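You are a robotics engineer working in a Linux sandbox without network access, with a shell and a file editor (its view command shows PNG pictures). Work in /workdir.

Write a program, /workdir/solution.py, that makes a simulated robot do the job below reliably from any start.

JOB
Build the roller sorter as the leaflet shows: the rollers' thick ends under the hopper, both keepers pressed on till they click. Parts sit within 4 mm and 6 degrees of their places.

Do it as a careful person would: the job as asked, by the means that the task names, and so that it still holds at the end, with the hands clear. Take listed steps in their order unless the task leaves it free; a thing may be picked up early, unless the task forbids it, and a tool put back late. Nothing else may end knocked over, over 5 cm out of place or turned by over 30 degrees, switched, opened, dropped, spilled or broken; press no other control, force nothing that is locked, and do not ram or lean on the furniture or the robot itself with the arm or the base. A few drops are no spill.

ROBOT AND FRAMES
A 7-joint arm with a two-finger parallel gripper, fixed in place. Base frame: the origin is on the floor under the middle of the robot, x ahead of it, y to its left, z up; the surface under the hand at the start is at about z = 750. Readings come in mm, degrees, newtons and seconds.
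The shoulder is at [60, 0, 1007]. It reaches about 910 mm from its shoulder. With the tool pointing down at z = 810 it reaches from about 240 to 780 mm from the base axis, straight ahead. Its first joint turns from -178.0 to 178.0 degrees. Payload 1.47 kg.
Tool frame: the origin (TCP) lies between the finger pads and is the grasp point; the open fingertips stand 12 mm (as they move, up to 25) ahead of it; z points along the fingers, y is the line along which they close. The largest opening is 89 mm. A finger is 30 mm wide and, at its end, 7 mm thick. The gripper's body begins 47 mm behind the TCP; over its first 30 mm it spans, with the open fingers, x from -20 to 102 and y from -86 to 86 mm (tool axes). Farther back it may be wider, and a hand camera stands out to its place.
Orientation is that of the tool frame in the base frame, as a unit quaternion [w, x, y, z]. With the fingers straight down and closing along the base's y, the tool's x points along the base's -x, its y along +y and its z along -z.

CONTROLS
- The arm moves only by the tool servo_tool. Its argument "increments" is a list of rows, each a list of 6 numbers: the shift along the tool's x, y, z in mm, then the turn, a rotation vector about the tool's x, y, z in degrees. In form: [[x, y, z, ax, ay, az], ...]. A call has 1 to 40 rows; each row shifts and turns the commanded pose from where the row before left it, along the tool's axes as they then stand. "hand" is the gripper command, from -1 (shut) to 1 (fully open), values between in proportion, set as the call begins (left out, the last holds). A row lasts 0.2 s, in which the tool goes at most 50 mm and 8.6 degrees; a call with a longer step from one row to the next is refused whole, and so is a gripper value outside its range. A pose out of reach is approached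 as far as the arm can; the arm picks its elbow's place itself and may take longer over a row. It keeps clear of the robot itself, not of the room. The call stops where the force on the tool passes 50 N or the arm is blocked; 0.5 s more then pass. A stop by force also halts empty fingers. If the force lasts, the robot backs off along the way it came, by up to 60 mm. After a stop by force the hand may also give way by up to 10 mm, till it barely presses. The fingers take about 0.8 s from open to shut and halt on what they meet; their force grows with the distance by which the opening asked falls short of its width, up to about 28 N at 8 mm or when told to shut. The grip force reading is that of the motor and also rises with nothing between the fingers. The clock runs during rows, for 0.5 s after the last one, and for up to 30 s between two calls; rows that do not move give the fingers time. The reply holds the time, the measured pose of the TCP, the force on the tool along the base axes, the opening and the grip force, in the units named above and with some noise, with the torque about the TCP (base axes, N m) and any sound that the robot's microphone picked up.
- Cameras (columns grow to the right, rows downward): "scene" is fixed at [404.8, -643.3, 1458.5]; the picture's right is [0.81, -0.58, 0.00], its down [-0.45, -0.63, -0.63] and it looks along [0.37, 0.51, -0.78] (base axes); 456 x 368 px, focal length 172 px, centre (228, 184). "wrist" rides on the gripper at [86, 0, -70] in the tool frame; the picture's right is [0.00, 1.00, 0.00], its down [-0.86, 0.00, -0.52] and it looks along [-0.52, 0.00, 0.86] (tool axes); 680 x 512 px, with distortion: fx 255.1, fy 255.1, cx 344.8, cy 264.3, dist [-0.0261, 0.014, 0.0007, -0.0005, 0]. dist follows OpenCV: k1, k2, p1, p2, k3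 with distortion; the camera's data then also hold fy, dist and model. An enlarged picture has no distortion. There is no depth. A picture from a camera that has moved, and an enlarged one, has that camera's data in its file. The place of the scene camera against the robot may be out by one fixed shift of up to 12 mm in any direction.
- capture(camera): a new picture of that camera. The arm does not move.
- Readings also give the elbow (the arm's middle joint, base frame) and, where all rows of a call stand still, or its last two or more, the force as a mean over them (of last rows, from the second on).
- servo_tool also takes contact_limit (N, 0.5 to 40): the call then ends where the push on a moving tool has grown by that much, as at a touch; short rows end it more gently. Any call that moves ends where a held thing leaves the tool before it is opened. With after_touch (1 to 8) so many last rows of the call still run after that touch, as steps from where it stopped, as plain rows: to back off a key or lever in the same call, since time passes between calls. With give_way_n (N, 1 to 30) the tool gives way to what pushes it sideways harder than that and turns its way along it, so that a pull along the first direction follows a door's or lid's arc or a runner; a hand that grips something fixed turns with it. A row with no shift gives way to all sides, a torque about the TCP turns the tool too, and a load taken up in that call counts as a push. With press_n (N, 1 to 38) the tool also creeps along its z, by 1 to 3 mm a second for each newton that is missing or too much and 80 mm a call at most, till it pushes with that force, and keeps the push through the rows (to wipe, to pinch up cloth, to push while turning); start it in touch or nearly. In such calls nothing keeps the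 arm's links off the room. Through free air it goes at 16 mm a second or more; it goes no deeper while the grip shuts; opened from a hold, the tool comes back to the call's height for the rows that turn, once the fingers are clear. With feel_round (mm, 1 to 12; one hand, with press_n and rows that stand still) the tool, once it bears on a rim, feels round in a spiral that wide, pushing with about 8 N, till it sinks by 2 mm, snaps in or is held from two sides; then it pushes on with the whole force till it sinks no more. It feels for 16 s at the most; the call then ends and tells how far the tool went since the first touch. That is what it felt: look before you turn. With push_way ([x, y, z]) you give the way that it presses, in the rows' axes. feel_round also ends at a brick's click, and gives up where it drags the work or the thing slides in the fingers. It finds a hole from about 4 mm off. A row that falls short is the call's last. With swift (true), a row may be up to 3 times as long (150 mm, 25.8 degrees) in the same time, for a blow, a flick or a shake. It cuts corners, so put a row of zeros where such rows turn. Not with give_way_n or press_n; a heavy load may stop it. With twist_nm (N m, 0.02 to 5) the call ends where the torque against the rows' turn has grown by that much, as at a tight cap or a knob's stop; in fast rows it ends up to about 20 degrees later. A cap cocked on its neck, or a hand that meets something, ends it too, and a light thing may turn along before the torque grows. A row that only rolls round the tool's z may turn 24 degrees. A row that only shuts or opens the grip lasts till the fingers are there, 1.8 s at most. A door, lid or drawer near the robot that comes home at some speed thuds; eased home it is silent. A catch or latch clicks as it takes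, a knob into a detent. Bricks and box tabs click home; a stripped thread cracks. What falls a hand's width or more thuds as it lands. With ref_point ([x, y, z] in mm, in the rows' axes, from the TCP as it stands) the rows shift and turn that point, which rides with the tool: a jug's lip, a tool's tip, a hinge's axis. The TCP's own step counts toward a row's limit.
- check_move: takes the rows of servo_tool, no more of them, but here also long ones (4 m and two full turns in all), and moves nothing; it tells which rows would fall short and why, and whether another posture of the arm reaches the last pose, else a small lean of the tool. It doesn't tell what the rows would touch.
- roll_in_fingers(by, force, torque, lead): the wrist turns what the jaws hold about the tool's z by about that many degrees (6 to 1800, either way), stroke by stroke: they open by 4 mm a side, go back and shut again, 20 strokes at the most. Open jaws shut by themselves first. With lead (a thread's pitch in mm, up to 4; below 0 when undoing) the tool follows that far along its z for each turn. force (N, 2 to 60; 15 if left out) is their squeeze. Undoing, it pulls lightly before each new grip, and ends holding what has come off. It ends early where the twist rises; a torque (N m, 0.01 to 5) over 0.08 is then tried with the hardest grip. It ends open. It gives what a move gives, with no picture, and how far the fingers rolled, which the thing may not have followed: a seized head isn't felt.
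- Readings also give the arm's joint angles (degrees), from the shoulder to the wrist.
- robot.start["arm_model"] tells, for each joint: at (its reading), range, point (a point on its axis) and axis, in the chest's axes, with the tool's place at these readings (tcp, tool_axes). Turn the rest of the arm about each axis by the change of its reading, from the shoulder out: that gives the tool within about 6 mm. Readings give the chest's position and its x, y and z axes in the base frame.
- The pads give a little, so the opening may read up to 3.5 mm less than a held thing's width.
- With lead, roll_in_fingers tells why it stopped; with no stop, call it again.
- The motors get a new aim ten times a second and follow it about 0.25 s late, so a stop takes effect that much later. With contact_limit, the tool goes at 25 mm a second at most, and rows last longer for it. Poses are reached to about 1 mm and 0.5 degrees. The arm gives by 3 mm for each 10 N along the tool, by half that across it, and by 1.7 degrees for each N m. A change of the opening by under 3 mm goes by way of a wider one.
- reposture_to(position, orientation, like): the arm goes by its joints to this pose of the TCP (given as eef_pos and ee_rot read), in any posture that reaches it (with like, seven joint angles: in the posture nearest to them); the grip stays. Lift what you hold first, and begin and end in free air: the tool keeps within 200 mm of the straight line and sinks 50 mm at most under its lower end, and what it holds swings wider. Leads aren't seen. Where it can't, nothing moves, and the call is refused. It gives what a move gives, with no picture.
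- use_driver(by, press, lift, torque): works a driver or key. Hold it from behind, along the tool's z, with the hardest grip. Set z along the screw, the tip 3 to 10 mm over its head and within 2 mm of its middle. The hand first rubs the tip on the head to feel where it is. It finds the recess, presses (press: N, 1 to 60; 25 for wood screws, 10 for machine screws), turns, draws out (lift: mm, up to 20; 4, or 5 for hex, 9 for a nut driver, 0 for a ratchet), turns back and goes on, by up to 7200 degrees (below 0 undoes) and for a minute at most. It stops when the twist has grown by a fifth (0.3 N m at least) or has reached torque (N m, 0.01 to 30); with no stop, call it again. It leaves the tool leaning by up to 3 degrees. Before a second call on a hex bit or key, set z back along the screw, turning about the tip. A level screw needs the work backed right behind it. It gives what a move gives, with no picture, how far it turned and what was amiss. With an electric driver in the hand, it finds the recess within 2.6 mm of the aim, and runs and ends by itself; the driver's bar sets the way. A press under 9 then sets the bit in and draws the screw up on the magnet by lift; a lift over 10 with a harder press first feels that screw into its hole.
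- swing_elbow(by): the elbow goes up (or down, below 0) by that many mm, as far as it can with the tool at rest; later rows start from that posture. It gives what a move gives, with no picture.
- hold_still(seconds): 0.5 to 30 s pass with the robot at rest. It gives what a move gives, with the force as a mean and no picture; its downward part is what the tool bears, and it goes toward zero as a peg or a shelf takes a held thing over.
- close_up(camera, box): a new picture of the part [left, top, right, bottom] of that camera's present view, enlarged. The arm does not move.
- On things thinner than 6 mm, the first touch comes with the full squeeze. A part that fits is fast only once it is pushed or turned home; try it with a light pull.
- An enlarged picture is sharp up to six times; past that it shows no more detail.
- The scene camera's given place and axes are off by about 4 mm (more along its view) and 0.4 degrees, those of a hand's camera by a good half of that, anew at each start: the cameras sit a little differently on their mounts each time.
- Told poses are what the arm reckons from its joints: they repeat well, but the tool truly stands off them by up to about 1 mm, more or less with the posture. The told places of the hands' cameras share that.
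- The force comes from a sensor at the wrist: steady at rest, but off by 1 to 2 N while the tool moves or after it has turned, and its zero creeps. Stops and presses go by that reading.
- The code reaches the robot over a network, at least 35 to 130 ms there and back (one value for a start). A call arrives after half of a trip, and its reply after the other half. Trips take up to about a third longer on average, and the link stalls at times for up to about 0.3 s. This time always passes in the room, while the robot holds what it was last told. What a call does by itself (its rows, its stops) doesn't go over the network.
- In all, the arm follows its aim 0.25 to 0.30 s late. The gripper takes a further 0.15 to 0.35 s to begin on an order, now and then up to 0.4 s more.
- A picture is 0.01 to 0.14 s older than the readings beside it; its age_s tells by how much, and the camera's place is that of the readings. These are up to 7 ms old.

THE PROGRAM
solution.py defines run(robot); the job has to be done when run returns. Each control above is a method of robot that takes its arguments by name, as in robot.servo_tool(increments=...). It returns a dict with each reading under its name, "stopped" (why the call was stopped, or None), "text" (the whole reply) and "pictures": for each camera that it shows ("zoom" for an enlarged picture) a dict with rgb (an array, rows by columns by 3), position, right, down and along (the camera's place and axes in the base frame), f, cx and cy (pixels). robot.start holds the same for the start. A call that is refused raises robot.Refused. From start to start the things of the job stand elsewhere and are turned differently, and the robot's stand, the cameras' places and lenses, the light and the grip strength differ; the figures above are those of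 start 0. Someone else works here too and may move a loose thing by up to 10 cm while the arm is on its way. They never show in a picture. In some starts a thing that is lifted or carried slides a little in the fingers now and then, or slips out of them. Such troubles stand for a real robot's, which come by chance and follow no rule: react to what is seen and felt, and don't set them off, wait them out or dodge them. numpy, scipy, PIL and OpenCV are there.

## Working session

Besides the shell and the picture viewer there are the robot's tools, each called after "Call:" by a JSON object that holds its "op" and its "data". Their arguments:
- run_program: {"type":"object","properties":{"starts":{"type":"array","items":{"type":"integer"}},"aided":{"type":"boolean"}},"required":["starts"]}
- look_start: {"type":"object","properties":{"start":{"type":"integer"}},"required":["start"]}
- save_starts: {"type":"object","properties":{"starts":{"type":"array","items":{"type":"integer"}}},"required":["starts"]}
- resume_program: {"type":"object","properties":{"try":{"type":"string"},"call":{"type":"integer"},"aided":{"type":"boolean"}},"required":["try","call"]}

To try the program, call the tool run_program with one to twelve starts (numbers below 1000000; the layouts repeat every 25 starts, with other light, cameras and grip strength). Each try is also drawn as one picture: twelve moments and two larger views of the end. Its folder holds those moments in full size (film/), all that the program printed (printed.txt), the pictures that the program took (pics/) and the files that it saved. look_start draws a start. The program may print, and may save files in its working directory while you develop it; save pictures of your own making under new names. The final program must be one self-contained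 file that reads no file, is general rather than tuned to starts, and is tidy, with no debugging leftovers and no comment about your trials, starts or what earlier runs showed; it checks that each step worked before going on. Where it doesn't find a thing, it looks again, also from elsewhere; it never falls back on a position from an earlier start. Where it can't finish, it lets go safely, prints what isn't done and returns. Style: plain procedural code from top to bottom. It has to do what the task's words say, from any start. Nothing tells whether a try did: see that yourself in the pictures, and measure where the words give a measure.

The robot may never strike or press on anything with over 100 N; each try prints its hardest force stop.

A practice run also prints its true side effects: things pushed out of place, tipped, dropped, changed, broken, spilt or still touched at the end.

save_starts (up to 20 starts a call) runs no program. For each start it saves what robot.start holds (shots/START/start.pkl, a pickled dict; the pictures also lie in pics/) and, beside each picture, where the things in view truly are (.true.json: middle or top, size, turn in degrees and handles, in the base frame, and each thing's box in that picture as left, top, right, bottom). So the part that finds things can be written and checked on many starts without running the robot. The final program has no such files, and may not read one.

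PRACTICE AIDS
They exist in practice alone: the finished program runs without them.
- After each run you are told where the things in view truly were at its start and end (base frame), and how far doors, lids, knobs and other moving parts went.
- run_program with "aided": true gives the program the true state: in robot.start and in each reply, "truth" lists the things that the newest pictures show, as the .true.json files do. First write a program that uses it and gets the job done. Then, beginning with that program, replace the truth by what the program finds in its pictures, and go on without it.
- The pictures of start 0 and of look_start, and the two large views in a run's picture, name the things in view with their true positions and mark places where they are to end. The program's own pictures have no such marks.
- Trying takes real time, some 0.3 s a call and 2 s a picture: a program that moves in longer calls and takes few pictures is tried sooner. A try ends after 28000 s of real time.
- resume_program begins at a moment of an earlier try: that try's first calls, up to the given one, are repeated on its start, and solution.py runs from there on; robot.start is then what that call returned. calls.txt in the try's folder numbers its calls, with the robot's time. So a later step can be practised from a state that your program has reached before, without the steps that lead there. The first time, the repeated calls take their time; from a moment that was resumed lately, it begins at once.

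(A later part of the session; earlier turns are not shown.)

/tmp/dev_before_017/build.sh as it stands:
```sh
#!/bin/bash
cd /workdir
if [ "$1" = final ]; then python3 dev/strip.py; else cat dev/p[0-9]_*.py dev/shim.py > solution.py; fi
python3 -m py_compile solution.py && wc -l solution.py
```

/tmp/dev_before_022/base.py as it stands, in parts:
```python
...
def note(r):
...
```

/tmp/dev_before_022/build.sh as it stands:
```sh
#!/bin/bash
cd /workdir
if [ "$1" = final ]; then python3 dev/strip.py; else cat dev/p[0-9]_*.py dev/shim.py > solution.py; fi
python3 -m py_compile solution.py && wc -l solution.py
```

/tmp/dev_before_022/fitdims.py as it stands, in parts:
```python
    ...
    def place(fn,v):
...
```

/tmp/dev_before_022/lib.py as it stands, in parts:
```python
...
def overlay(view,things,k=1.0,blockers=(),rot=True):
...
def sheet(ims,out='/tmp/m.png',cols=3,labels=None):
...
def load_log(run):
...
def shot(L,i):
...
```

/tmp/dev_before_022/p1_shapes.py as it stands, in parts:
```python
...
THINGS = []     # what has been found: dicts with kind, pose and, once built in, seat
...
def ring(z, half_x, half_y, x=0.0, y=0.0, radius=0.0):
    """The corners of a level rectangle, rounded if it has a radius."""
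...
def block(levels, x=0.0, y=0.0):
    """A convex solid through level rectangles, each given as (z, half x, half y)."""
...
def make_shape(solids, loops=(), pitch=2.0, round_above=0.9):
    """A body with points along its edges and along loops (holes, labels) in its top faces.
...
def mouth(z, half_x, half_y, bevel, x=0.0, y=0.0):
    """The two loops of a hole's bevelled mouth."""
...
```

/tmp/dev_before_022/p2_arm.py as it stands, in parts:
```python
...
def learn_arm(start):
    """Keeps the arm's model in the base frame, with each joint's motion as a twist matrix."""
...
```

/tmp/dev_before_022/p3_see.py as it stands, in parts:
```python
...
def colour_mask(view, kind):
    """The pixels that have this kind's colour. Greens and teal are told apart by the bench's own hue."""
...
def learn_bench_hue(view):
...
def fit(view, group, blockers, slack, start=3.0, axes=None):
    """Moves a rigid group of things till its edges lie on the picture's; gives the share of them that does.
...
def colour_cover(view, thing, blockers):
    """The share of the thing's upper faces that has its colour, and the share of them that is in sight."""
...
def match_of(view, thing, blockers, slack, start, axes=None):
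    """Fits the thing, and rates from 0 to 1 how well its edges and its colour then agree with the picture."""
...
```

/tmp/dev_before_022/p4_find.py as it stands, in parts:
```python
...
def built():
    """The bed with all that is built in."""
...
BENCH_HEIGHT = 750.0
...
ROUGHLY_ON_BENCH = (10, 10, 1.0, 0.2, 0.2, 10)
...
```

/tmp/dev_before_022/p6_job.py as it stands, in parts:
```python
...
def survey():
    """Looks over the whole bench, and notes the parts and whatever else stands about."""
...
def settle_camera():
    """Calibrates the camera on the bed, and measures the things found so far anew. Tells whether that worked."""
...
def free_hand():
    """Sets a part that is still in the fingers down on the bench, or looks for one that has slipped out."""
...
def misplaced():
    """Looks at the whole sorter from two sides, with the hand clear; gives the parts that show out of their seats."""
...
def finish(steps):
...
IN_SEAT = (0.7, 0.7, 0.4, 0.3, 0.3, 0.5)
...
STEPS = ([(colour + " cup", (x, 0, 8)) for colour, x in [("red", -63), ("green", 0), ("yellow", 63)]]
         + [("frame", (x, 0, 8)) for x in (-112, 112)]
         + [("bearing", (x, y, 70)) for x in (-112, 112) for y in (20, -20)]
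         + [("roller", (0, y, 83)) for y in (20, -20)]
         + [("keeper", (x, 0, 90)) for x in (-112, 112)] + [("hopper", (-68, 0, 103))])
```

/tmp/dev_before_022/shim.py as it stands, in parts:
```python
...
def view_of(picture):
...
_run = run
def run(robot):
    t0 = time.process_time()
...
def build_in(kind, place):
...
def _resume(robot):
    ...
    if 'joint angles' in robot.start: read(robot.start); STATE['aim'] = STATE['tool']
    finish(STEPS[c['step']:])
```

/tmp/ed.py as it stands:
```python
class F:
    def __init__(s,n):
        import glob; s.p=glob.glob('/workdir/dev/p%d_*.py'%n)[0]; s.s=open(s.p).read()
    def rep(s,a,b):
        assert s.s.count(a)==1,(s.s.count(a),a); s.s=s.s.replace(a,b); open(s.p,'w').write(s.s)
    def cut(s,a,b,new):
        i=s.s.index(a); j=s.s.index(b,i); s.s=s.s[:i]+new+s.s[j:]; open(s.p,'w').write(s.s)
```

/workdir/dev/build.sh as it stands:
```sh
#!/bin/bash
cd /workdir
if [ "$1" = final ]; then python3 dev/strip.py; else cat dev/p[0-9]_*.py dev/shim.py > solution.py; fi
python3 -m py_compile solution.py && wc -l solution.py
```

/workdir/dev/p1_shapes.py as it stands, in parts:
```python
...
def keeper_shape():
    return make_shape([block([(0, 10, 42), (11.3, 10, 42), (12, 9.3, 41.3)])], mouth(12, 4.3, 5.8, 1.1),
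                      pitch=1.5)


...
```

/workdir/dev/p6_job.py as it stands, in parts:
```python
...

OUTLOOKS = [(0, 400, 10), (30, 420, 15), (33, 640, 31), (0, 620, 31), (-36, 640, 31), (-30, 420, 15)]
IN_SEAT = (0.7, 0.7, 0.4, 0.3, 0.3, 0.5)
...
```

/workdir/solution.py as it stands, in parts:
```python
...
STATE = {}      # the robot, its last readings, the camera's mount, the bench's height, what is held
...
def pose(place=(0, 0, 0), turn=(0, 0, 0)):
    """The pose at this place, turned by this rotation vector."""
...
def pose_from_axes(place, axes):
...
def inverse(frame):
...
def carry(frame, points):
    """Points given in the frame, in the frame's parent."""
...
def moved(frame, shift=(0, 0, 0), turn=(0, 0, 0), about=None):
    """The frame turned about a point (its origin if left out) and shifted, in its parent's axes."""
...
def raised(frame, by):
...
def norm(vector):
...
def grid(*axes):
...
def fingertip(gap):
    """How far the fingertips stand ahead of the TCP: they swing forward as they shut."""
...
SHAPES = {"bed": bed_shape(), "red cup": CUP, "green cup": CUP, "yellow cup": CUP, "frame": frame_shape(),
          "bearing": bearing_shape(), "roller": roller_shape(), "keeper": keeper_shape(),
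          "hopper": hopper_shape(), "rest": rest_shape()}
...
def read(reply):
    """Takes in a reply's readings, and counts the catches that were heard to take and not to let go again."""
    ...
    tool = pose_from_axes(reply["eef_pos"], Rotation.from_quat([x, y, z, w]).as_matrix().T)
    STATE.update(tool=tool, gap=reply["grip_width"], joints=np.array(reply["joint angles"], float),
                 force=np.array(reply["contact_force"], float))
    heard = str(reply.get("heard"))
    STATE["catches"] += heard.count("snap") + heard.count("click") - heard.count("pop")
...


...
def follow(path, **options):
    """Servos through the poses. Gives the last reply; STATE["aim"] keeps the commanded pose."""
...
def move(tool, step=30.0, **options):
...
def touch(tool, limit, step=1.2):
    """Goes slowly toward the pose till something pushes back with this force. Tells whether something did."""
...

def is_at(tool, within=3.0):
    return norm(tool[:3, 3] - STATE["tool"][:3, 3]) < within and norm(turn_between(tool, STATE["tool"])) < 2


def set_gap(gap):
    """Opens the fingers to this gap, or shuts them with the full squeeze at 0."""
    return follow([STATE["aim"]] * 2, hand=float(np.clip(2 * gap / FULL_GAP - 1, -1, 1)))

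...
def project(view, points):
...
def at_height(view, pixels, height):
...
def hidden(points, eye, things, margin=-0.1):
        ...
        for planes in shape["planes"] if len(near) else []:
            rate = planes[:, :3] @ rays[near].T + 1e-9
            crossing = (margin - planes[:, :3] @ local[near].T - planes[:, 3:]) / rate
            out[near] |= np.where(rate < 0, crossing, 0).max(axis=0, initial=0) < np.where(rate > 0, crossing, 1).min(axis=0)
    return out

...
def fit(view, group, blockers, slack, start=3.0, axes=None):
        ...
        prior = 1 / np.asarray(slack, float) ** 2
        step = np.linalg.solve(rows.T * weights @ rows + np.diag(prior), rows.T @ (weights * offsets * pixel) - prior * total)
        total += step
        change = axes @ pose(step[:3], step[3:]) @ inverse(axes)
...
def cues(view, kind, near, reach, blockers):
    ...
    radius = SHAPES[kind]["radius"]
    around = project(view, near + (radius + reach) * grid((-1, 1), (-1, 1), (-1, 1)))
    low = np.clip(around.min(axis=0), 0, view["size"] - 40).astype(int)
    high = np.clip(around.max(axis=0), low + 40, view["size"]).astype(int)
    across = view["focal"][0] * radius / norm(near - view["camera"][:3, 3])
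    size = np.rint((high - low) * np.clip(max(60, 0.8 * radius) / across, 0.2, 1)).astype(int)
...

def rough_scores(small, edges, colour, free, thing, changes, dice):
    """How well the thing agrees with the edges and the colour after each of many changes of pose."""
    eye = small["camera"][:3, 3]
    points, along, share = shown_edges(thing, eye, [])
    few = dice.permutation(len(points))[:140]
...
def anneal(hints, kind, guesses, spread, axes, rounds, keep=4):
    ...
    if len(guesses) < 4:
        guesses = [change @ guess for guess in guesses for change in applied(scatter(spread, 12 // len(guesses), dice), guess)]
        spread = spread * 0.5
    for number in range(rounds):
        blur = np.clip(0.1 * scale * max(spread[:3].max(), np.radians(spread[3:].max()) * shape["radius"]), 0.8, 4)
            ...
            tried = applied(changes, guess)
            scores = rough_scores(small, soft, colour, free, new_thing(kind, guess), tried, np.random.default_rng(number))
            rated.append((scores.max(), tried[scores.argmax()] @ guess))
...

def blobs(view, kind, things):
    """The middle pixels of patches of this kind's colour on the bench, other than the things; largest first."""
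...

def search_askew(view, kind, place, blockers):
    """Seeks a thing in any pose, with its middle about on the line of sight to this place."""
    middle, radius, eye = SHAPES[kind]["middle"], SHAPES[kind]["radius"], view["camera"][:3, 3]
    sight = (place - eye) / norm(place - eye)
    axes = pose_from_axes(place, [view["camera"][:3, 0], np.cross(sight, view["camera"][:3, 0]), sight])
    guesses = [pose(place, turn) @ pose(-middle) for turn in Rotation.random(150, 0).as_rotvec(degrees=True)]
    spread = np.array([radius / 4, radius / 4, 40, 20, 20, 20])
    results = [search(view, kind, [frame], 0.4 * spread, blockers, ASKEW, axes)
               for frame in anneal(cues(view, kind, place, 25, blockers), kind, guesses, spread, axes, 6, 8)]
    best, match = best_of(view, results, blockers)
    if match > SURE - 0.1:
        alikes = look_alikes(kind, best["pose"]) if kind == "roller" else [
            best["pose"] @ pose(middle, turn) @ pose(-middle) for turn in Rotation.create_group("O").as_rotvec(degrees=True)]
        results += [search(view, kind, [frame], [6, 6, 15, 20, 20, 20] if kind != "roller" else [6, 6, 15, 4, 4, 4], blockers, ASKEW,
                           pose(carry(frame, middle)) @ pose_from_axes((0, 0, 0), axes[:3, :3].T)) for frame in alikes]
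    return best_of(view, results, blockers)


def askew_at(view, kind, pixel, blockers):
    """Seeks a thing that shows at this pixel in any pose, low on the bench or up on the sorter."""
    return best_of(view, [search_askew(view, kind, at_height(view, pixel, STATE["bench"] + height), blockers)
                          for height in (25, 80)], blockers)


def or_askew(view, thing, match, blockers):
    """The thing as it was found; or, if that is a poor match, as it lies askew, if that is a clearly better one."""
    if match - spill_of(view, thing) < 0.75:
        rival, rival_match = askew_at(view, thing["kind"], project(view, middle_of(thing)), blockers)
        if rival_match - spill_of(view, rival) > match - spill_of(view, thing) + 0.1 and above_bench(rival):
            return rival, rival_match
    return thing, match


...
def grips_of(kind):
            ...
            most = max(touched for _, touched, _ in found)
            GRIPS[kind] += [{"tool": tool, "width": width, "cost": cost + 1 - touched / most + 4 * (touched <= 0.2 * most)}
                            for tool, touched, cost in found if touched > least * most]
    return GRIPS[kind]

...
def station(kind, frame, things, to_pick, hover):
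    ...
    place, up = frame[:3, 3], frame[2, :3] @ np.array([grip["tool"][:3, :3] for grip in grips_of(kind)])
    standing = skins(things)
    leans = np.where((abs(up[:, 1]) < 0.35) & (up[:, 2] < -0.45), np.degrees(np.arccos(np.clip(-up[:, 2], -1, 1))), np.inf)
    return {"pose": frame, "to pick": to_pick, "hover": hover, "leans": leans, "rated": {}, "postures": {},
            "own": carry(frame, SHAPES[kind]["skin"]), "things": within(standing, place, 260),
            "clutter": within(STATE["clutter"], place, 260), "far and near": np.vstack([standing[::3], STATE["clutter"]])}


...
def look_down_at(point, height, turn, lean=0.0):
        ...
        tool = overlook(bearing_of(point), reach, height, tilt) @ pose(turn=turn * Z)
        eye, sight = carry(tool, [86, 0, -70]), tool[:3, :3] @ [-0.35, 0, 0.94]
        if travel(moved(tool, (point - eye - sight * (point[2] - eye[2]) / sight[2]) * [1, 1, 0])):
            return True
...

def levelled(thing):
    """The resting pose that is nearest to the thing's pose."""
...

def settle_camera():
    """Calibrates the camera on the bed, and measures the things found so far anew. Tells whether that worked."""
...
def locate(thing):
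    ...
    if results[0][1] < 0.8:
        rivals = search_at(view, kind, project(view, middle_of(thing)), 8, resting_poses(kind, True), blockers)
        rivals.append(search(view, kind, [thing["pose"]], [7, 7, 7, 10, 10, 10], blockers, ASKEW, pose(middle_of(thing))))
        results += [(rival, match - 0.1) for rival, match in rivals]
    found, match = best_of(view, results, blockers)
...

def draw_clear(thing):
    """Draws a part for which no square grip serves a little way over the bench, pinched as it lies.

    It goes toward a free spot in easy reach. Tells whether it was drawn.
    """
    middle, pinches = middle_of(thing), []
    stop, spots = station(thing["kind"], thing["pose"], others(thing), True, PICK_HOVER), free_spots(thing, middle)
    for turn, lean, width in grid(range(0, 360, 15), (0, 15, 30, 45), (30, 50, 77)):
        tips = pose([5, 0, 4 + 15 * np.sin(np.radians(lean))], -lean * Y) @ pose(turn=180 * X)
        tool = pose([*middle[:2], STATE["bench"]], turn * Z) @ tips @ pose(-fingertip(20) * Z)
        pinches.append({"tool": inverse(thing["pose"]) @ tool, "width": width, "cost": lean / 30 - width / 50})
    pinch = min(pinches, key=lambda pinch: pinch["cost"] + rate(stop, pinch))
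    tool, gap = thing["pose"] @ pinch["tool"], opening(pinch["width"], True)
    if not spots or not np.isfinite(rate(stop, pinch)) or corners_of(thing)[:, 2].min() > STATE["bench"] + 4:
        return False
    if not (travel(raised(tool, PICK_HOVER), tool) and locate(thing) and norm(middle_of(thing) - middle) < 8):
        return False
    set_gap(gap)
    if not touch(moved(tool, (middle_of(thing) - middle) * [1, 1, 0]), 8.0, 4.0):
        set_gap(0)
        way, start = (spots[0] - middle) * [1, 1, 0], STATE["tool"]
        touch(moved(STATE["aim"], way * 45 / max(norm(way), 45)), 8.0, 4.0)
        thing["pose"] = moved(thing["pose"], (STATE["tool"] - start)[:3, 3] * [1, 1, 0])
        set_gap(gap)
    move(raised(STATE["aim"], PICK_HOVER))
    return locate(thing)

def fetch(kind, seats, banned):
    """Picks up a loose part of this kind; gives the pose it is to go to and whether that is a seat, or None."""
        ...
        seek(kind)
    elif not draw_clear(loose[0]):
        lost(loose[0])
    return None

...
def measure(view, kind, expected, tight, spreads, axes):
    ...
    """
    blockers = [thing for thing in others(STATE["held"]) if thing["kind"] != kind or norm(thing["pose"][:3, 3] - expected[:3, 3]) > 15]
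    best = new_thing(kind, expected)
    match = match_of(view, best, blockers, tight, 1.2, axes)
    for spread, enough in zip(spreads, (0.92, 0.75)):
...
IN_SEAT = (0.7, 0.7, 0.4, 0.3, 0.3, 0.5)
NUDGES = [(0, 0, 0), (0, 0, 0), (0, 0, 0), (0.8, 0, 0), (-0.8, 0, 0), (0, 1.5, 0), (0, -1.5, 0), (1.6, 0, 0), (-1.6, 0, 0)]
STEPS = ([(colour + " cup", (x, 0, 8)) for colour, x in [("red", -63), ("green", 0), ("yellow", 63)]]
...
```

```bash
cd /workdir; cat > /tmp/unused.py <<'E'
import ast,sys,collections
src=open('/workdir/solution.py').read(); t=ast.parse(src)
loads=collections.Counter(n.id for n in ast.walk(t) if isinstance(n,ast.Name) and isinstance(n.ctx,ast.Load))
for n in t.body:
    if isinstance(n,ast.FunctionDef):
        if loads[n.name]==0: print('unused func',n.name)
        st={m.id for m in ast.walk(n) if isinstance(m,ast.Name) and isinstance(m.ctx,ast.Store)}|{a.arg for a in n.args.args}
        ld={m.id for m in ast.walk(n) if isinstance(m,ast.Name) and isinstance(m.ctx,ast.Load)}
        if st-ld-{'_'}: print('unused var',n.name,st-ld-{'_'})
        sh=st&{f.name for f in t.body if isinstance(f,ast.FunctionDef)}
        if sh: print('shadows',n.name,sh)
    elif isinstance(n,ast.Assign):
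        for m in ast.walk(n):
            if isinstance(m,ast.Name) and isinstance(m.ctx,ast.Store) and loads[m.id]==0: print('unused const',m.id)
    elif isinstance(n,(ast.Import,ast.ImportFrom)):
        for a in n.names:
            if loads[(a.asname or a.name)]==0: print('unused import',a.name)
print('no docstring:',[n.name for n in t.body if isinstance(n,ast.FunctionDef) and not ast.get_docstring(n)])
E
python3 /tmp/unused.py; grep -n '"force"\|"joints"\|"origin"\|"view"' solution.py | cut -c1-150
```

```text
shadows is_at {'within'}
shadows hidden {'rate'}
shadows cues {'around'}
shadows search_askew {'sight'}
shadows look_down_at {'sight'}
unused func run
no docstring: ['pose_from_axes', 'inverse', 'raised', 'turn_between', 'between', 'norm', 'grid', 'span', 'bed_shape', 'cup_shape', 'frame_shape', 'bearing_shape', 'roller_shape', 'keeper_shape', 'hopper_shape', 'rest_shape', 'move', 'is_at', 'project', 'rays_of', 'in_picture', 'hand_mask', 'learn_bench_hue', 'new_thing', 'middle_of', 'corners_of', 'others', 'grown', 'of_kind', 'bed_pose', 'forget', 'missing', 'above_bench', 'skins', 'in_box', 'within', 'lean_of', 'seat_depth', 'seat_station', 'held_pose', 'has_slid', 'sits_at', 'run', 'finish']
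408:        halfway = (STATE["joints"] + joints) / 2
1263:        joints = [STATE["joints"] if height <= start[2, 3] else posture_like(ends[0], STATE["joints"]),
1379:        view = thing["view"]
1478:            STATE["origin"] = thing["pose"]
1576:    thing, origin = STATE["held"], STATE["origin"]
```

```bash
cd /workdir; cat > /tmp/e22.py <<'E'
exec(open('/tmp/ed.py').read())
f=F(2)
f.rep('''    STATE.update(tool=tool, gap=reply["grip_width"], joints=np.array(reply["joint angles"], float),
                 force=np.array(reply["contact_force"], float))
''','''    STATE.update(tool=tool, gap=reply["grip_width"], joints=np.array(reply["joint angles"], float))
    STATE["force"] = np.array(reply["contact_force"], float)  # dev
''')
f.rep('''def is_at(tool, within=3.0):
    return norm(tool[:3, 3] - STATE["tool"][:3, 3]) < within and''','''def is_at(tool, tolerance=3.0):
    return norm(tool[:3, 3] - STATE["tool"][:3, 3]) < tolerance and''')
f.rep('''    return follow([STATE["aim"]] * 2, hand=''','''    follow([STATE["aim"]] * 2, hand=''')
f=F(3)
f.rep('''            rate = planes[:, :3] @ rays[near].T + 1e-9
            crossing = (margin - planes[:, :3] @ local[near].T - planes[:, 3:]) / rate
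            out[near] |= np.where(rate < 0, crossing, 0).max(axis=0, initial=0) < np.where(rate > 0, crossing, 1).min(axis=0)
''','''            outward = planes[:, :3] @ rays[near].T + 1e-9
            crossing = (margin - planes[:, :3] @ local[near].T - planes[:, 3:]) / outward
            enters, leaves = np.where(outward < 0, crossing, 0), np.where(outward > 0, crossing, 1)
            out[near] |= enters.max(axis=0, initial=0) < leaves.min(axis=0)
''')
f.rep('''        step = np.linalg.solve(rows.T * weights @ rows + np.diag(prior), rows.T @ (weights * offsets * pixel) - prior * total)
''','''        pull = rows.T @ (weights * offsets * pixel) - prior * total
        step = np.linalg.solve(rows.T * weights @ rows + np.diag(prior), pull)
''')
f.rep('''    around = project(view, near + (radius + reach) * grid((-1, 1), (-1, 1), (-1, 1)))
    low = np.clip(around.min(axis=0), 0, view["size"] - 40).astype(int)
    high = np.clip(around.max(axis=0), low + 40, view["size"]).astype(int)
''','''    corners = project(view, near + (radius + reach) * grid((-1, 1), (-1, 1), (-1, 1)))
    low = np.clip(corners.min(axis=0), 0, view["size"] - 40).astype(int)
    high = np.clip(corners.max(axis=0), low + 40, view["size"]).astype(int)
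''')
f.rep('''        guesses = [change @ guess for guess in guesses for change in applied(scatter(spread, 12 // len(guesses), dice), guess)]
''','''        guesses = [change @ guess for guess in guesses
                   for change in applied(scatter(spread, 12 // len(guesses), dice), guess)]
''')
f.rep('''def rough_scores(small, edges, colour, free, thing, changes, dice):
    """How well the thing agrees with the edges and the colour after each of many changes of pose."""
    eye = small["camera"][:3, 3]
''','''def rough_scores(small, edges, colour, free, thing, changes, seed):
    """How well the thing agrees with the edges and the colour after each of many changes of pose."""
    eye, dice = small["camera"][:3, 3], np.random.default_rng(seed)
''')
f.rep('''tried, np.random.default_rng(number))''','''tried, number)''')
f=F(4)
f.cut('def search_askew','def askew_at','''def search_askew(view, kind, place, blockers):
    """Seeks a thing in any pose, with its middle about on the line of sight to this place."""
    middle, radius, eye = SHAPES[kind]["middle"], SHAPES[kind]["radius"], view["camera"][:3, 3]
    right, ahead = view["camera"][:3, 0], (place - eye) / norm(place - eye)
    axes = pose_from_axes(place, [right, np.cross(ahead, right), ahead])
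    guesses = [pose(place, turn) @ pose(-middle) for turn in Rotation.random(150, 0).as_rotvec(degrees=True)]
    spread = np.array([radius / 4, radius / 4, 40, 20, 20, 20])
    results = [search(view, kind, [frame], 0.4 * spread, blockers, ASKEW, axes)
               for frame in anneal(cues(view, kind, place, 25, blockers), kind, guesses, spread, axes, 6, 8)]
    best, match = best_of(view, results, blockers)
    if match > SURE - 0.1:
        if kind == "roller":
            alikes, spread = look_alikes(kind, best["pose"]), [6, 6, 15, 4, 4, 4]
        else:
            quarters = Rotation.create_group("O").as_rotvec(degrees=True)
            alikes, spread = [best["pose"] @ moved(pose(), turn=turn, about=middle) for turn in quarters], [6, 6, 15, 20, 20, 20]
        results += [search(view, kind, [frame], spread, blockers, ASKEW, moved(axes, carry(frame, middle) - place))
                    for frame in alikes]
    return best_of(view, results, blockers)


''')
f.rep('''            alikes, spread = [best["pose"] @ moved(pose(), turn=turn, about=middle) for turn in quarters], [6, 6, 15, 20, 20, 20]
''','''            alikes = [best["pose"] @ pose(middle, turn) @ pose(-middle) for turn in quarters]
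            spread = [6, 6, 15, 20, 20, 20]
''')
f.cut('def askew_at','def or_askew','''def askew_at(view, kind, pixel, blockers):
    """Seeks a thing that shows at this pixel in any pose, low on the bench or up on the sorter.

    It is taken to rest on the bench after all if that matches about as well.
    """
    thing, match = best_of(view, [search_askew(view, kind, at_height(view, pixel, STATE["bench"] + height), blockers)
                                  for height in (25, 80)], blockers)
    middle = middle_of(new_thing(kind, levelled(thing)))
    shift = at_height(view, project(view, middle_of(thing)), middle[2]) - middle
    resting, rest_match = search(view, kind, [moved(levelled(thing), shift)], [4, 4, 0, 0, 0, 5], blockers, ON_BENCH)
    return (resting, rest_match) if rest_match > match - 0.03 else (thing, match)


''')
g=F(6); i=g.s.index('def levelled'); j=g.s.index('def settle_camera'); lev=g.s[i:j]
g.rep(lev,'')
f.rep('def blobs(',lev+'def blobs(')
f=F(5)
f.rep('''            GRIPS[kind] += [{"tool": tool, "width": width, "cost": cost + 1 - touched / most + 4 * (touched <= 0.2 * most)}
                            for tool, touched, cost in found if touched > least * most]
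''','''            shares = [(tool, touched / most, cost) for tool, touched, cost in found if touched > least * most]
            GRIPS[kind] += [{"tool": tool, "width": width, "cost": cost + 1 - share + 4 * (share <= 0.2)}
                            for tool, share, cost in shares]
''')
f.rep('''    standing = skins(things)
    leans = np.where((abs(up[:, 1]) < 0.35) & (up[:, 2] < -0.45), np.degrees(np.arccos(np.clip(-up[:, 2], -1, 1))), np.inf)
''','''    standing, from_above = skins(things), (abs(up[:, 1]) < 0.35) & (up[:, 2] < -0.45)
    leans = np.where(from_above, np.degrees(np.arccos(np.clip(-up[:, 2], -1, 1))), np.inf)
''')
f.rep('''            "clutter": within(STATE["clutter"], place, 260), "far and near": np''','''            "clutter": within(STATE["clutter"], place, 260),
            "far and near": np''')
f=F(6)
f.rep('''        eye, sight = carry(tool, [86, 0, -70]), tool[:3, :3] @ [-0.35, 0, 0.94]
        if travel(moved(tool, (point - eye - sight * (point[2] - eye[2]) / sight[2]) * [1, 1, 0])):''','''        eye, ahead = carry(tool, [86, 0, -70]), tool[:3, :3] @ [-0.35, 0, 0.94]
        if travel(moved(tool, (point - eye - ahead * (point[2] - eye[2]) / ahead[2]) * [1, 1, 0])):''')
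f.rep('''        rivals = search_at(view, kind, project(view, middle_of(thing)), 8, resting_poses(kind, True), blockers)
        rivals.append(search(view, kind, [thing["pose"]], [7, 7, 7, 10, 10, 10], blockers, ASKEW, pose(middle_of(thing))))
''','''        middle = middle_of(thing)
        rivals = search_at(view, kind, project(view, middle), 8, resting_poses(kind, True), blockers)
        rivals.append(search(view, kind, [thing["pose"]], [7, 7, 7, 10, 10, 10], blockers, ASKEW, pose(middle)))
''')
f.rep('''    blockers = [thing for thing in others(STATE["held"]) if thing["kind"] != kind or norm(thing["pose"][:3, 3] - expected[:3, 3]) > 15]
''','''    blockers = [thing for thing in others(STATE["held"])
                if thing["kind"] != kind or norm(thing["pose"][:3, 3] - expected[:3, 3]) > 15]
''')
f.rep('''NUDGES = [(0, 0, 0), (0, 0, 0), (0, 0, 0), (0.8, 0, 0), (-0.8, 0, 0), (0, 1.5, 0), (0, -1.5, 0), (1.6, 0, 0), (-1.6, 0, 0)]''','''NUDGES = [(0, 0, 0)] * 3 + [(0.8, 0, 0), (-0.8, 0, 0), (0, 1.5, 0), (0, -1.5, 0), (1.6, 0, 0), (-1.6, 0, 0)]''')
f.cut('def draw_clear','def fetch','''def draw_clear(thing):
    """Draws a part for which no square grip serves a little way toward a free spot in easy reach, pinched as it lies."""
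    middle, pinches = middle_of(thing), []
    stop, spots = station(thing["kind"], thing["pose"], others(thing), True, PICK_HOVER), free_spots(thing, middle)
    for turn, lean, width in grid(range(0, 360, 15), (0, 15, 30, 45), (30, 50, 77)):
        tips = pose([5, 0, 4 + 15 * np.sin(np.radians(lean))], -lean * Y) @ pose(turn=180 * X)
        tool = pose([*middle[:2], STATE["bench"]], turn * Z) @ tips @ pose(-fingertip(20) * Z)
        pinches.append({"tool": inverse(thing["pose"]) @ tool, "width": width, "cost": lean / 30 - width / 50})
    pinch = min(pinches, key=lambda pinch: pinch["cost"] + rate(stop, pinch))
    tool, gap = thing["pose"] @ pinch["tool"], opening(pinch["width"], True)
    if not spots or not np.isfinite(rate(stop, pinch)) or corners_of(thing)[:, 2].min() > STATE["bench"] + 4:
        return
    if not (travel(raised(tool, PICK_HOVER), tool) and locate(thing) and norm(middle_of(thing) - middle) < 8):
        return
    set_gap(gap)
    if not touch(moved(tool, (middle_of(thing) - middle) * [1, 1, 0]), 8.0, 4.0):
        set_gap(0)
        way = (spots[0] - middle) * [1, 1, 0]
        note("DRAWN", STATE["gap"], lean_of(tool), thing)
        touch(moved(STATE["aim"], way * 45 / max(norm(way), 45)), 8.0, 4.0)
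        set_gap(gap)
    move(raised(STATE["aim"], PICK_HOVER))


''')
f.rep('''    """Draws a part for which no square grip serves a little way toward a free spot in easy reach, pinched as it lies."""''','''    """Pinches a part for which no square grip serves as it lies, and draws it a little way toward a free spot."""''')
f.rep('''    elif not draw_clear(loose[0]):
        lost(loose[0])''','''    else:
        draw_clear(loose[0])
        lost(loose[0])''')
E
python3 /tmp/e22.py && dev/build.sh final && awk 'length>120' solution.py; python3 /tmp/unused.py | grep -v docstring; cat /tmp/plans.py; ls /tmp/*.py | head -80
```

```text
1838 solution.py
unused func run
import sys,pickle,time,glob,importlib
sys.path.insert(0,'/workdir'); sys.path.insert(0,'/tmp'); import numpy as np
S=importlib.import_module(sys.argv[1])
for d in sorted(glob.glob('/workdir/runs/01[46]_*')+glob.glob('/workdir/runs/020_*')):
  C=pickle.load(open(d+'/log.pkl','rb'))['checkpoints']
  for k,v in C.items():
    c=pickle.loads(v)
    S.THINGS[:]=[dict(t,shape=S.SHAPES[t['kind']]) for t in c['things']]; S.STATE.update(c['state'])
    kind,place=S.STEPS[c['step']]; seats=[S.pose(place,t*S.Z) for t in ((0,) if kind in('roller','hopper') else (0,180))]
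    loose=sorted([t for t in S.of_kind(kind) if 'seat' not in t],key=lambda t:S.norm(S.middle_of(t)-(S.bed_pose()@seats[0])[:3,3]))
    if not loose: continue
    th=loose[0]; out=[]
    for i in range(5):
        p=S.plan(th,seats,set())
        if p is None: out.append('NONE'); break
        g,goal,fin=p
        out.append(f"w{g['width']} {S.lean_of(th['pose']@g['tool']):.0f}>{S.lean_of(goal@g['tool']):.0f}")
        th['pose']=goal
        if fin: break
    print(d[-12:],c['step'],kind,out,flush=True)
/tmp/a.py
/tmp/col.py
/tmp/drop.py
/tmp/e22.py
/tmp/ed.py
/tmp/exp.py
/tmp/far.py
/tmp/flip.py
/tmp/flip2.py
/tmp/h.py
/tmp/hsv.py
/tmp/inc.py
/tmp/link.py
/tmp/low60.py
/tmp/main.py
/tmp/old_solution.py
/tmp/p6_before.py
/tmp/plans.py
/tmp/r.py
/tmp/t1.py
/tmp/t10.py
/tmp/t11.py
/tmp/t12.py
/tmp/t2.py
/tmp/t3.py
/tmp/t4.py
/tmp/t5.py
/tmp/t6.py
/tmp/t9.py
/tmp/tab.py
/tmp/unused.py
/tmp/v1.py
/tmp/v2.py
/tmp/z.py
```

```bash
cd /workdir; cat > /tmp/e23.py <<'E'
exec(open('/tmp/ed.py').read())
f=F(6)
i=f.s.index('def run(robot)'); j=f.s.index('OUTLOOKS = ')
f.rep(f.s[i:j],'''def build(steps):
    """Takes the steps in their order for as long as they work; gives the parts that are not in place at the end."""
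    left = list(steps)
    try:
        while left and build_in(*left[0]):
            left.pop(0)
    except STATE["robot"].Refused as refusal:
        print("The robot refused a call:", refusal)
        if STATE["held"]:
            free_hand()
    undone = misplaced() + [kind for kind, _ in left]
    if STATE["catches"] < 2 and "keeper" not in undone:
        undone.append("keeper")
    return undone


def run(robot):
    THINGS.clear()
    STATE.update(robot=robot, mount=np.eye(4), bench=BENCH_HEIGHT, held=None, catches=0, clutter=np.zeros((0, 3)))
    read(robot.start)
    learn_arm(robot.start)
    STATE["aim"] = STATE["tool"]
    learn_bench_hue(view_of(robot.start["pictures"]["wrist"]))
    survey()
    if not settle_camera():
        print("Not done: the bed was not found, so nothing is built.")
        return
    undone = build(STEPS)
    print("Not done: " + ", ".join(undone) if undone else "The sorter is built.")


''')
s=open('/workdir/dev/shim.py').read().replace("    finish(STEPS[c['step']:])","    print('undone', build(STEPS[c['step']:]))"); open('/workdir/dev/shim.py','w').write(s)
E
python3 /tmp/e23.py; dev/build.sh; export OMP_NUM_THREADS=1; cat /tmp/drop.py | head -50; cat dev/show.py
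```

```text
1940 solution.py
_seat_part = seat_part
DROPS = set()
def seat_part(seat):
    k = STATE['held']['kind']
    if k in WHERE and k not in DROPS:
        DROPS.add(k); goal = bed_pose() @ pose(WHERE[k]) @ pose_from_axes((0, 0, 0), seat[:3, :3].T)
        carry_over(moved(goal, turn=17 * Z), 0); set_gap(FULL_GAP); note('DROPPED', k); set_gap(0); return False
    return _seat_part(seat)
exec(open('/workdir/dev/lib.py').read())
L=load_log(sys.argv[1]); ims=[]; lab=[]; k=float(os.environ.get('K',1))
for a in sys.argv[2:]:
    if a[0]=='c': ims.append(cv2.resize(np.ascontiguousarray(picture_of(L,int(a[1:]))['rgb'][::-1,::-1]),None,fx=k,fy=k)); lab.append(a); continue
    v,th,al=shot(L,int(a)); ims.append(overlay(v,th,k,al)); lab.append(f"#{a} {L['shots'][int(a)]['tag']}")
sheet(ims,cols=int(os.environ.get('C',3)),labels=lab)
```

```bash
cd /workdir; export OMP_NUM_THREADS=1; cat dev/lib.py | head -60; grep -H -E " (ASKEW|rival) " runs/0{14,15,16,17,18,19,20,21}_*/notes.txt | cut -c1-150 | head -40
```

```text
import pickle,glob,time,sys,os
os.environ.setdefault('OMP_NUM_THREADS','1')
for f in sorted(glob.glob('/workdir/dev/p[0-9]_*.py')): exec(compile(open(f).read(),f,'exec'))
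NAMES={'sorter bed':'bed','end frame':'frame','bronze bearing':'bearing','stepped roller':'roller','orange keeper':'keeper','blue hopper':'hopper','red catch cup':'red cup','green catch cup':'green cup','yellow catch cup':'yellow cup','roller rest':'rest'}
SYM={'bed':360,'hopper':360,'roller':360}
def true_thing(t):
    k=NAMES[t['name']]; yaw=t['yaw']-(90 if k=='roller' else 0); T=pose(turn=Z*yaw); T[:3,3]=np.array(t['centre'])-T[:3,:3]@SHAPES[k]['middle']
    return new_thing(k,T)
def yaw_of(T): return np.degrees(np.arctan2(T[1,0],T[0,0]))
def err(a,b):
    s=SYM.get(a['kind'],180); return np.r_[middle_of(a)-middle_of(b),(yaw_of(a['pose'])-yaw_of(b['pose'])+s/2)%s-s/2]
def overlay(view,things,k=1.0,blockers=(),rot=True):
    o=cv2.resize(np.clip(view['image'],0,255).astype(np.uint8),None,fx=k,fy=k,interpolation=cv2.INTER_CUBIC)
    for t in things:
        P,A,S=seen_edges(view,[t],[b for b in list(things)+list(blockers) if b is not t])
        if len(P)==0: continue
        n,d,w=edge_offsets(view,P,A,2.0)
        for a,ww,d_ in zip(project(view,P),w,d): cv2.circle(o,tuple(np.round(((a+.5)*k-.5)*16).astype(int)),12,(255,255,0) if ww>.3 and abs(d_)<1.3 else (255,0,255),-1,cv2.LINE_AA,4)
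    return np.ascontiguousarray(o[::-1,::-1]) if rot else o
def sheet(ims,out='/tmp/m.png',cols=3,labels=None):
    h=max(i.shape[0] for i in ims); w=max(i.shape[1] for i in ims); W=np.zeros((h*((len(ims)+cols-1)//cols),w*cols,3),np.uint8)
    for i,im in enumerate(ims):
        im=np.ascontiguousarray(im)
        if labels: cv2.putText(im,labels[i],(4,16),0,.55,(255,255,255),1,cv2.LINE_AA)
        W[i//cols*h:i//cols*h+im.shape[0],i%cols*w:i%cols*w+im.shape[1]]=im
    cv2.imwrite(out,W[:,:,::-1])
np.set_printoptions(precision=2,suppress=True,linewidth=200)
def note(*a): pass
def load_log(run):
    d=glob.glob(f'/workdir/runs/{run}*' if '_' not in run else '/workdir/runs/%s_start%s'%tuple(run.split('_')))[0]; L=pickle.load(open(d+'/log.pkl','rb')); L['dir']=d; return L
def picture_of(L,call):
    name,k,r=L['replies'][call-1]; c=list(r['pictures'])[0]
    p=r['pictures'][c]
    if 'rgb' in p: return dict(p,rgb=cv2.imdecode(p['rgb'],1))
    import json
    for f in glob.glob(f"{L['dir']}/pics/*_{c}.json"):
        j=json.load(open(f))
        if 'position' in j and norm(np.array(j['position'])-p['position'])<.06 and abs(j['f']-p['f'])<.06 and abs(j['cx']-p['cx'])<.06: return dict(p,rgb=cv2.imread(f[:-4]+'png')[:,:,::-1])
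    return dict(p,rgb=np.zeros((512,680,3),np.uint8))
def shot(L,i):
    s=L['shots'][i]; STATE.update(mount=np.eye(4),gap=s['gap'],tool=s['tool'],bench=750.)
    STATE['bench hue']=L.get('hue') or 160.
    v=view_of(picture_of(L,s['call'])); v['camera']=s['camera']
    return v,[new_thing(*t) for t in s['things']],[new_thing(*t) for t in s['all']]
runs/015_start159/notes.txt:66 ASKEW green cup 0.86 0.04 green cup@[ 620.1 -102.5  792.7]y-163.4 #10
runs/015_start159/notes.txt:157 ASKEW frame 1.00 0.00 frame@[762.  -55.3 772. ]y-0.7 #33
runs/015_start159/notes.txt:286 ASKEW bearing 1.00 0.10 bearing@[669.2 -28.8 775.7]y-163.7 #60
runs/017_start162/notes.txt:86 ASKEW keeper 0.77 0.28 keeper@[420.4 -43.4 787. ]y-84.8 #17
runs/017_start162/notes.txt:89 ASKEW keeper 0.75 0.29 keeper@[452.6  45.3 798. ]y-90.8 #18
runs/017_start162/notes.txt:92 ASKEW keeper 0.89 0.30 keeper@[460.5  98.2 771.1]y-5.6 #19
runs/017_start162/notes.txt:95 ASKEW keeper 0.66 0.27 keeper@[452.8 -32.4 811. ]y0.1 #20
runs/017_start162/notes.txt:98 ASKEW keeper 0.86 0.30 keeper@[461.3 -85.2 782.4]y6.4 #21
runs/017_start162/notes.txt:103 ASKEW keeper 0.89 0.31 keeper@[454.  -20.4 860.4]y-177.9 #22
runs/017_start162/notes.txt:142 ASKEW keeper 0.92 0.26 keeper@[437.7  46.9 798.3]y-176.6 #27
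runs/020_start182/notes.txt:338 rival 0.72 0.00 0.75 0.00 keeper@[842.9 328.1 759.7]y-29.8 #144
runs/020_start182/notes.txt:346 rival 0.74 0.00 0.83 0.00 keeper@[842.3 327.3 761.2]y150.3 #146
runs/020_start182/notes.txt:354 rival 0.74 0.00 0.79 0.00 keeper@[842.5 327.9 759.7]y150.2 #148
runs/020_start183/notes.txt:334 rival 0.70 0.00 0.82 0.00 keeper@[819.7 280.8 762.2]y106.0 #148
runs/020_start183/notes.txt:391 rival 0.90 0.19 0.82 0.36 keeper@[ 679.7 -125.9  789.6]y92.3 #163
runs/020_start186/notes.txt:330 rival 0.68 0.00 0.77 0.00 keeper@[678.7 458.4 763.4]y0.3 #142
runs/021_start182/notes.txt:11 rival 0.44 0.00 0.85 0.00 keeper@[829.3 326.8 759. ]y92.3 #1
runs/021_start182/notes.txt:15 rival 0.66 0.00 0.88 0.00 keeper@[830.2 326.8 764.5]y-87.6 #3
runs/021_start182/notes.txt:17 rival 0.72 0.00 0.77 0.00 keeper@[829.7 327.  759.4]y-87.6 #5
```

```bash
cd /workdir; export OMP_NUM_THREADS=1; cat > /tmp/ask.py <<'E'
exec(open('/workdir/dev/lib.py').read())
ims=[];lab=[]
for run,i in [('021_182',1),('021_182',3),('020_186',142),('020_183',148),('015_159',10),('015_159',33),('015_159',60)]:
    L=load_log(run); v,th,al=shot(L,i); t=th[0]; t0=time.time()
    r,m=askew_at(v,t['kind'],project(v,middle_of(t)),al)
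    print(run,i,t['kind'],middle_of(t),'->',middle_of(r),round(m,2),r['pose'][2,:3],round(time.time()-t0,1))
    if len(ims)<6 and t['kind']=='keeper':
        f,mf=search(v,'keeper',[levelled(t)],[7,7,0,0,0,8],al,ON_BENCH); print('  flat',middle_of(f),mf)
        ims+= [overlay(v,[f],.7,al),overlay(v,[r],.7,al)]; lab+=['flat','askew']
sheet(ims,cols=2,labels=lab)
L=load_log('020_186'); print([t for t in L['start']['truth'] if 'keeper' in t['name']])
E
python3 /tmp/ask.py
```

```text
021_182 1 keeper [829.31 326.77 759.01] -> [829.81 326.78 756.33] 0.86 [ 0. -0.  1.] 18.9
  flat [829.81 326.78 756.33] 0.8633315288676592
021_182 3 keeper [830.17 326.77 764.5 ] -> [830.23 326.53 765.12] 0.87 [0.01 0.12 0.99] 18.9
  flat [829.38 326.63 756.58] 0.6062385672592067
020_186 142 keeper [678.74 458.41 763.43] -> [678.76 458.93 761.64] 0.8 [-0.05 -0.12  0.99] 20.6
  flat [679.05 458.77 756.47] 0.6214955426451447
020_183 148 keeper [819.73 280.77 762.22] -> [817.67 280.08 759.15] 0.79 [-0.01  0.01  1.  ] 22.8
015_159 10 green cup [ 620.13 -102.5   792.73] -> [ 620.77 -101.65  791.53] 0.99 [-0.   -0.01  1.  ] 20.2
015_159 33 frame [761.96 -55.31 771.99] -> [761.96 -55.31 772.  ] 1.0 [ 0.94  0.   -0.35] 24.1
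015_159 60 bearing [669.18 -28.76 775.66] -> [668.8  -28.15 773.97] 0.99 [-0.02  0.04  1.  ] 26.1
[{'name': 'orange keeper', 'centre': [502.0, 201.0, 756.0], 'size': [20.0, 84.0, 12.0], 'yaw': 117.0, 'tilt': 0, 'foot_top_z': [750.0, 762.0]}, {'name': 'orange keeper', 'centre': [679.0, 459.0, 756.0], 'size': [20.0, 84.0, 12.0], 'yaw': -180.0, 'tilt': 0, 'foot_top_z': [750.0, 762.0]}]
```

View /tmp/m.png

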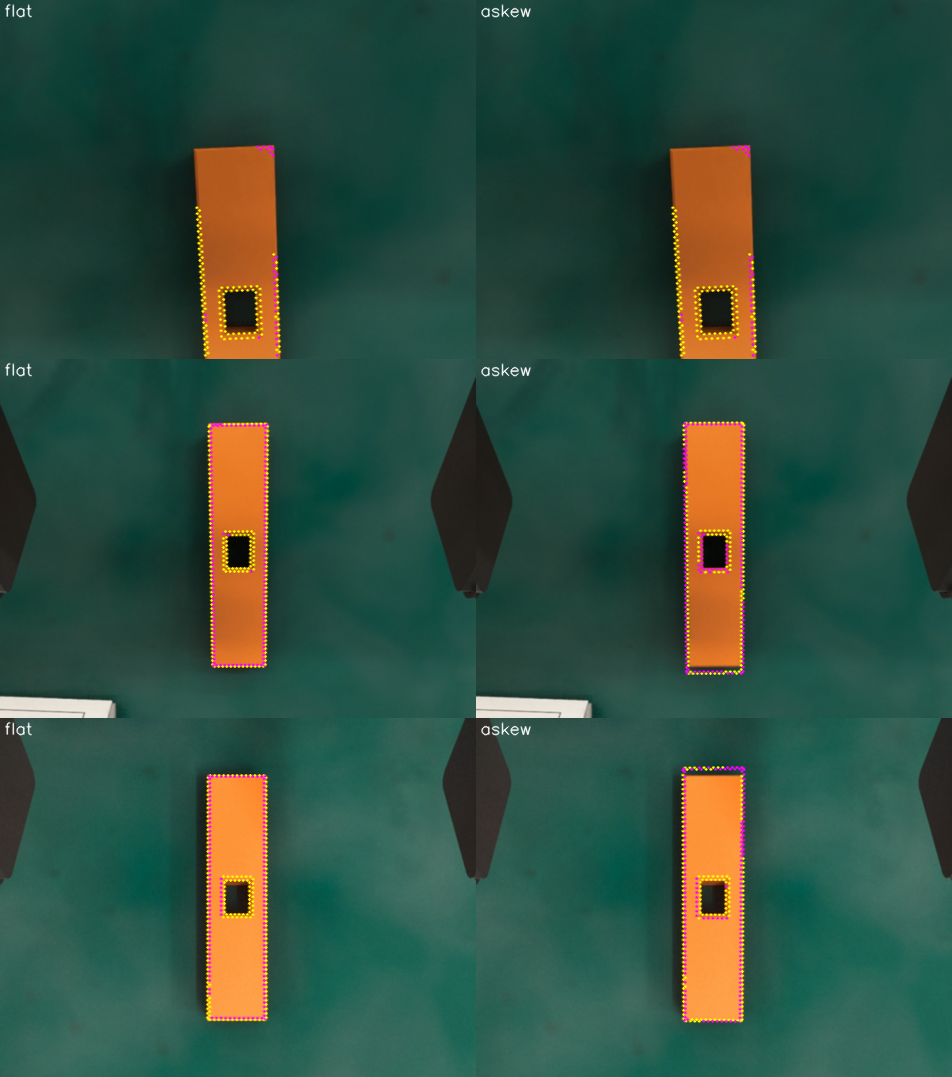

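```bash
cd /workdir; export OMP_NUM_THREADS=1; cat > /tmp/kp.py <<'E'
exec(open('/workdir/dev/lib.py').read())
old=SHAPES['keeper']
new=make_shape([block([(0, 10, 42), (12, 9.75, 41.75)])], mouth(12, 4.3, 5.8, 1.1), pitch=1.5)
new2=make_shape([block([(0, 10, 42), (12, 9.75, 41.75)])], [(ring(11.5, 4.8, 6.3), 0, 0)], pitch=1.5)
import collections
R=collections.defaultdict(list)
for d in sorted(glob.glob('/workdir/runs/01[46]_*')+glob.glob('/workdir/runs/020_*')):
    run=d.split('/')[-1].replace('start','')
    L=load_log(run)
    for i,s in enumerate(L['shots']):
        if s['things'] and s['things'][0][0]=='keeper' and s['tag'] in ('found','locate','held','after','final'):
            v,th,al=shot(L,i); row=[]
            slack,axes={'found':(ROUGHLY_ON_BENCH,None),'locate':(ON_BENCH,None),'held':((0.15, 0.4, 0.15, 0.1, 0.15, 0.1),s['tool']),'after':(IN_SEAT,None),'final':(IN_SEAT,None)}[s['tag']]
            for sh in (old,new,new2):
                SHAPES['keeper']=sh; t=new_thing('keeper',levelled(th[0]) if s['tag']=='locate' else th[0]['pose'].copy())
                m=match_of(v,t,al,slack,1.2,axes); row+=[m,norm(t['pose'][:3,3]-th[0]['pose'][:3,3])]
            SHAPES['keeper']=old
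            R[s['tag']].append(row)
for k,v in R.items():
    v=np.array(v); print(k,len(v)); print(' min',v.min(0)); print(' 10%',np.percentile(v,10,axis=0)); print(' med',np.median(v,0)); print(' 90%',np.percentile(v,90,axis=0))
E
python3 /tmp/kp.py; cat runs/01[46]_*/notes.txt runs/020_*/notes.txt | python3 -c "
import sys,re,collections,numpy as np
R=collections.defaultdict(list)
for l in sys.stdin:
    w=l.split()
    if w[1] in('locate','held','after','final','seat','sorter'):
        k=re.search(r'(\w+)@',l).group(1); R[w[1],k].append(float(w[2]))
for k in sorted(R): print(k,len(R[k]),np.percentile(R[k],[0,5,25,50]).round(2))
"
```

```text
found 46
 min [0.21 0.03 0.17 0.13 0.19 0.12]
 10% [0.31 0.05 0.35 0.32 0.39 0.39]
 med [0.83 0.31 0.93 0.95 0.91 0.96]
 90% [0.96 1.15 0.98 1.9  0.96 2.17]
locate 44
 min [0.   0.03 0.   0.14 0.   0.19]
 10% [0.66 0.07 0.83 0.3  0.75 0.36]
 med [0.94 0.69 0.94 0.73 0.91 0.67]
 90% [0.98 1.86 1.   2.43 0.96 2.42]
held 65
 min [0.74 0.01 0.83 0.03 0.74 0.12]
 10% [0.82 0.04 0.87 0.12 0.81 0.33]
 med [0.95 0.08 0.93 0.17 0.89 0.57]
 90% [0.98 0.12 0.98 0.25 0.96 0.63]
after 30
 min [0.71 0.04 0.88 0.03 0.87 0.06]
 10% [0.75 0.05 0.95 0.07 0.93 0.08]
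 med [0.97 0.08 0.98 0.17 0.96 0.18]
 90% [0.99 0.22 1.   0.52 0.98 0.5 ]
final 35
 min [0.62 0.04 0.76 0.09 0.78 0.11]
 10% [0.63 0.09 0.77 0.15 0.81 0.17]
 med [0.76 0.24 0.93 0.41 0.94 0.41]
 90% [0.86 0.38 0.97 0.57 0.98 0.59]
('after', 'bearing') 60 [0.88 0.92 0.95 0.97]
('after', 'cup') 45 [0.57 0.89 0.94 0.97]
('after', 'frame') 30 [0.97 0.97 0.97 0.98]
('after', 'hopper') 14 [0.92 0.92 0.92 0.94]
('after', 'keeper') 30 [0.68 0.72 0.92 0.98]
('after', 'roller') 30 [0.76 0.82 0.89 0.92]
('final', 'bearing') 4 [0.9  0.9  0.92 0.94]
('final', 'cup') 16 [0.66 0.69 0.76 0.84]
('final', 'frame') 2 [0.9 0.9 0.9 0.9]
('final', 'hopper') 21 [0.74 0.79 0.9  0.92]
('final', 'keeper') 35 [0.61 0.61 0.66 0.77]
('final', 'roller') 52 [0.69 0.78 0.89 0.92]
('held', 'bearing') 196 [0.89 0.93 0.97 0.99]
('held', 'cup') 130 [0.55 0.68 0.87 0.91]
('held', 'frame') 85 [0.92 0.94 0.97 0.98]
('held', 'hopper') 37 [0.83 0.89 0.92 0.94]
('held', 'keeper') 65 [0.73 0.78 0.89 0.95]
('held', 'roller') 84 [0.79 0.87 0.94 0.96]
('locate', 'bearing') 69 [-0.1   0.91  0.97  0.98]
('locate', 'cup') 71 [-0.06  0.38  0.85  0.94]
('locate', 'frame') 30 [0.95 0.95 0.97 0.99]
('locate', 'hopper') 17 [0.94 0.94 0.95 0.96]
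('locate', 'keeper') 44 [-0.04  0.69  0.84  0.96]
('locate', 'roller') 30 [0.78 0.86 0.97 0.98]
('seat', 'bearing') 39 [0.   0.88 0.91 0.97]
('seat', 'bed') 363 [0.59 0.69 0.81 0.88]
('seat', 'frame') 228 [0.   0.83 0.94 0.98]
('sorter', 'bed') 332 [0.1  0.71 0.77 0.81]
```

```bash
cd /workdir; export OMP_NUM_THREADS=1; python3 - <<'E'
exec(open('/tmp/ed.py').read())
f=F(1)
f.rep('''    return make_shape([block([(0, 10, 42), (11.3, 10, 42), (12, 9.3, 41.3)])], mouth(12, 4.3, 5.8, 1.1),
                      pitch=1.5)''','''    return make_shape([block([(0, 10, 42), (12, 9.75, 41.75)])], mouth(12, 4.3, 5.8, 1.1), pitch=1.5)''')
E
grep -H -E " (locate|held|after|SLID) 0\.[0-7].*cup@" runs/01[46]_*/notes.txt runs/020_*/notes.txt | sed -E 's/runs.//; s/.notes.txt//; s/\[[^]]*\]//g; s/ +/ /g' | head -50
```

```text
014_start157:75 held 0.79 green cup@y-153.0 #34
014_start157:80 held 0.76 green cup@y-152.6 #38
014_start158:72 locate 0.00 green cup@y55.8 #35
014_start158:114 locate 0.57 green cup@y-171.4 #42
014_start158:124 held 0.58 green cup@y165.8 #44
014_start158:126 held 0.62 green cup@y165.9 #46
014_start158:129 SLID 0.67 green cup@y165.7 #48
014_start158:132 held 0.62 green cup@y165.7 #50
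014_start158:137 SLID 0.66 green cup@y165.8 #52
014_start158:140 held 0.55 green cup@y165.9 #54
014_start158:145 SLID 0.63 green cup@y144.5 #56
014_start158:151 locate 0.63 green cup@y144.2 #57
014_start158:161 held 0.55 green cup@y165.8 #59
014_start158:163 held 0.62 green cup@y165.8 #61
014_start158:166 held 0.57 green cup@y165.9 #63
014_start158:169 after 0.57 green cup@y165.8 #65
014_start158:173 locate 0.00 yellow cup@y178.6 #66
016_start161:70 SLID 0.52 red cup@y104.5 #26
016_start161:76 locate 0.30 red cup@y-19.7 #27
016_start161:82 locate 0.61 red cup@y102.4 #29
016_start161:87 locate 0.56 red cup@y102.5 #30
016_start161:93 locate 0.63 red cup@y102.5 #31
016_start161:99 locate 0.61 red cup@y102.4 #32
016_start161:107 locate 0.51 red cup@y-178.7 #33
016_start161:113 locate 0.63 red cup@y102.5 #35
016_start161:118 locate 0.77 red cup@y103.1 #36
016_start161:124 locate 0.64 red cup@y102.4 #37
016_start161:130 locate 0.67 red cup@y102.3 #38
016_start161:138 locate 0.46 red cup@y89.4 #39
016_start161:146 locate 0.65 red cup@y12.4 #42
016_start176:107 held 0.79 green cup@y179.5 #42
020_start182:100 held 0.76 yellow cup@y27.1 #47
```

```bash
cd /workdir; export OMP_NUM_THREADS=1; cat > /tmp/gc.py <<'E'
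exec(open('/workdir/dev/lib.py').read())
L=load_log('014_158'); ims=[];lab=[]
print(L['hue'])
for i in (42,44,54,65):
    v,th,al=shot(L,i); t=th[0]
    al=[a for a in al]
    print(i,'fit',fit(v,[t],al,IN_SEAT,1.2),'cover',colour_cover(v,t,al))
    ims+=[overlay(v,[t],.5,al), cv2.resize(np.dstack([colour_mask(v,t['kind'])*255]*3).astype(np.uint8)[::-1,::-1],None,fx=.5,fy=.5)]; lab+=[str(i),'mask']
sheet(ims,cols=4,labels=lab)
E
python3 /tmp/gc.py
```

```text
156.5848388671875
42 fit 0.5661038738007763 cover (0.9948320413436692, 1.0)
44 fit 0.5681218267680875 cover (0.8571428571428571, 1.0)
54 fit 0.5550894552932796 cover (0.8210526315789474, 1.0)
65 fit 0.5766819634912879 cover (0.856338028169014, 0.917312661498708)
```

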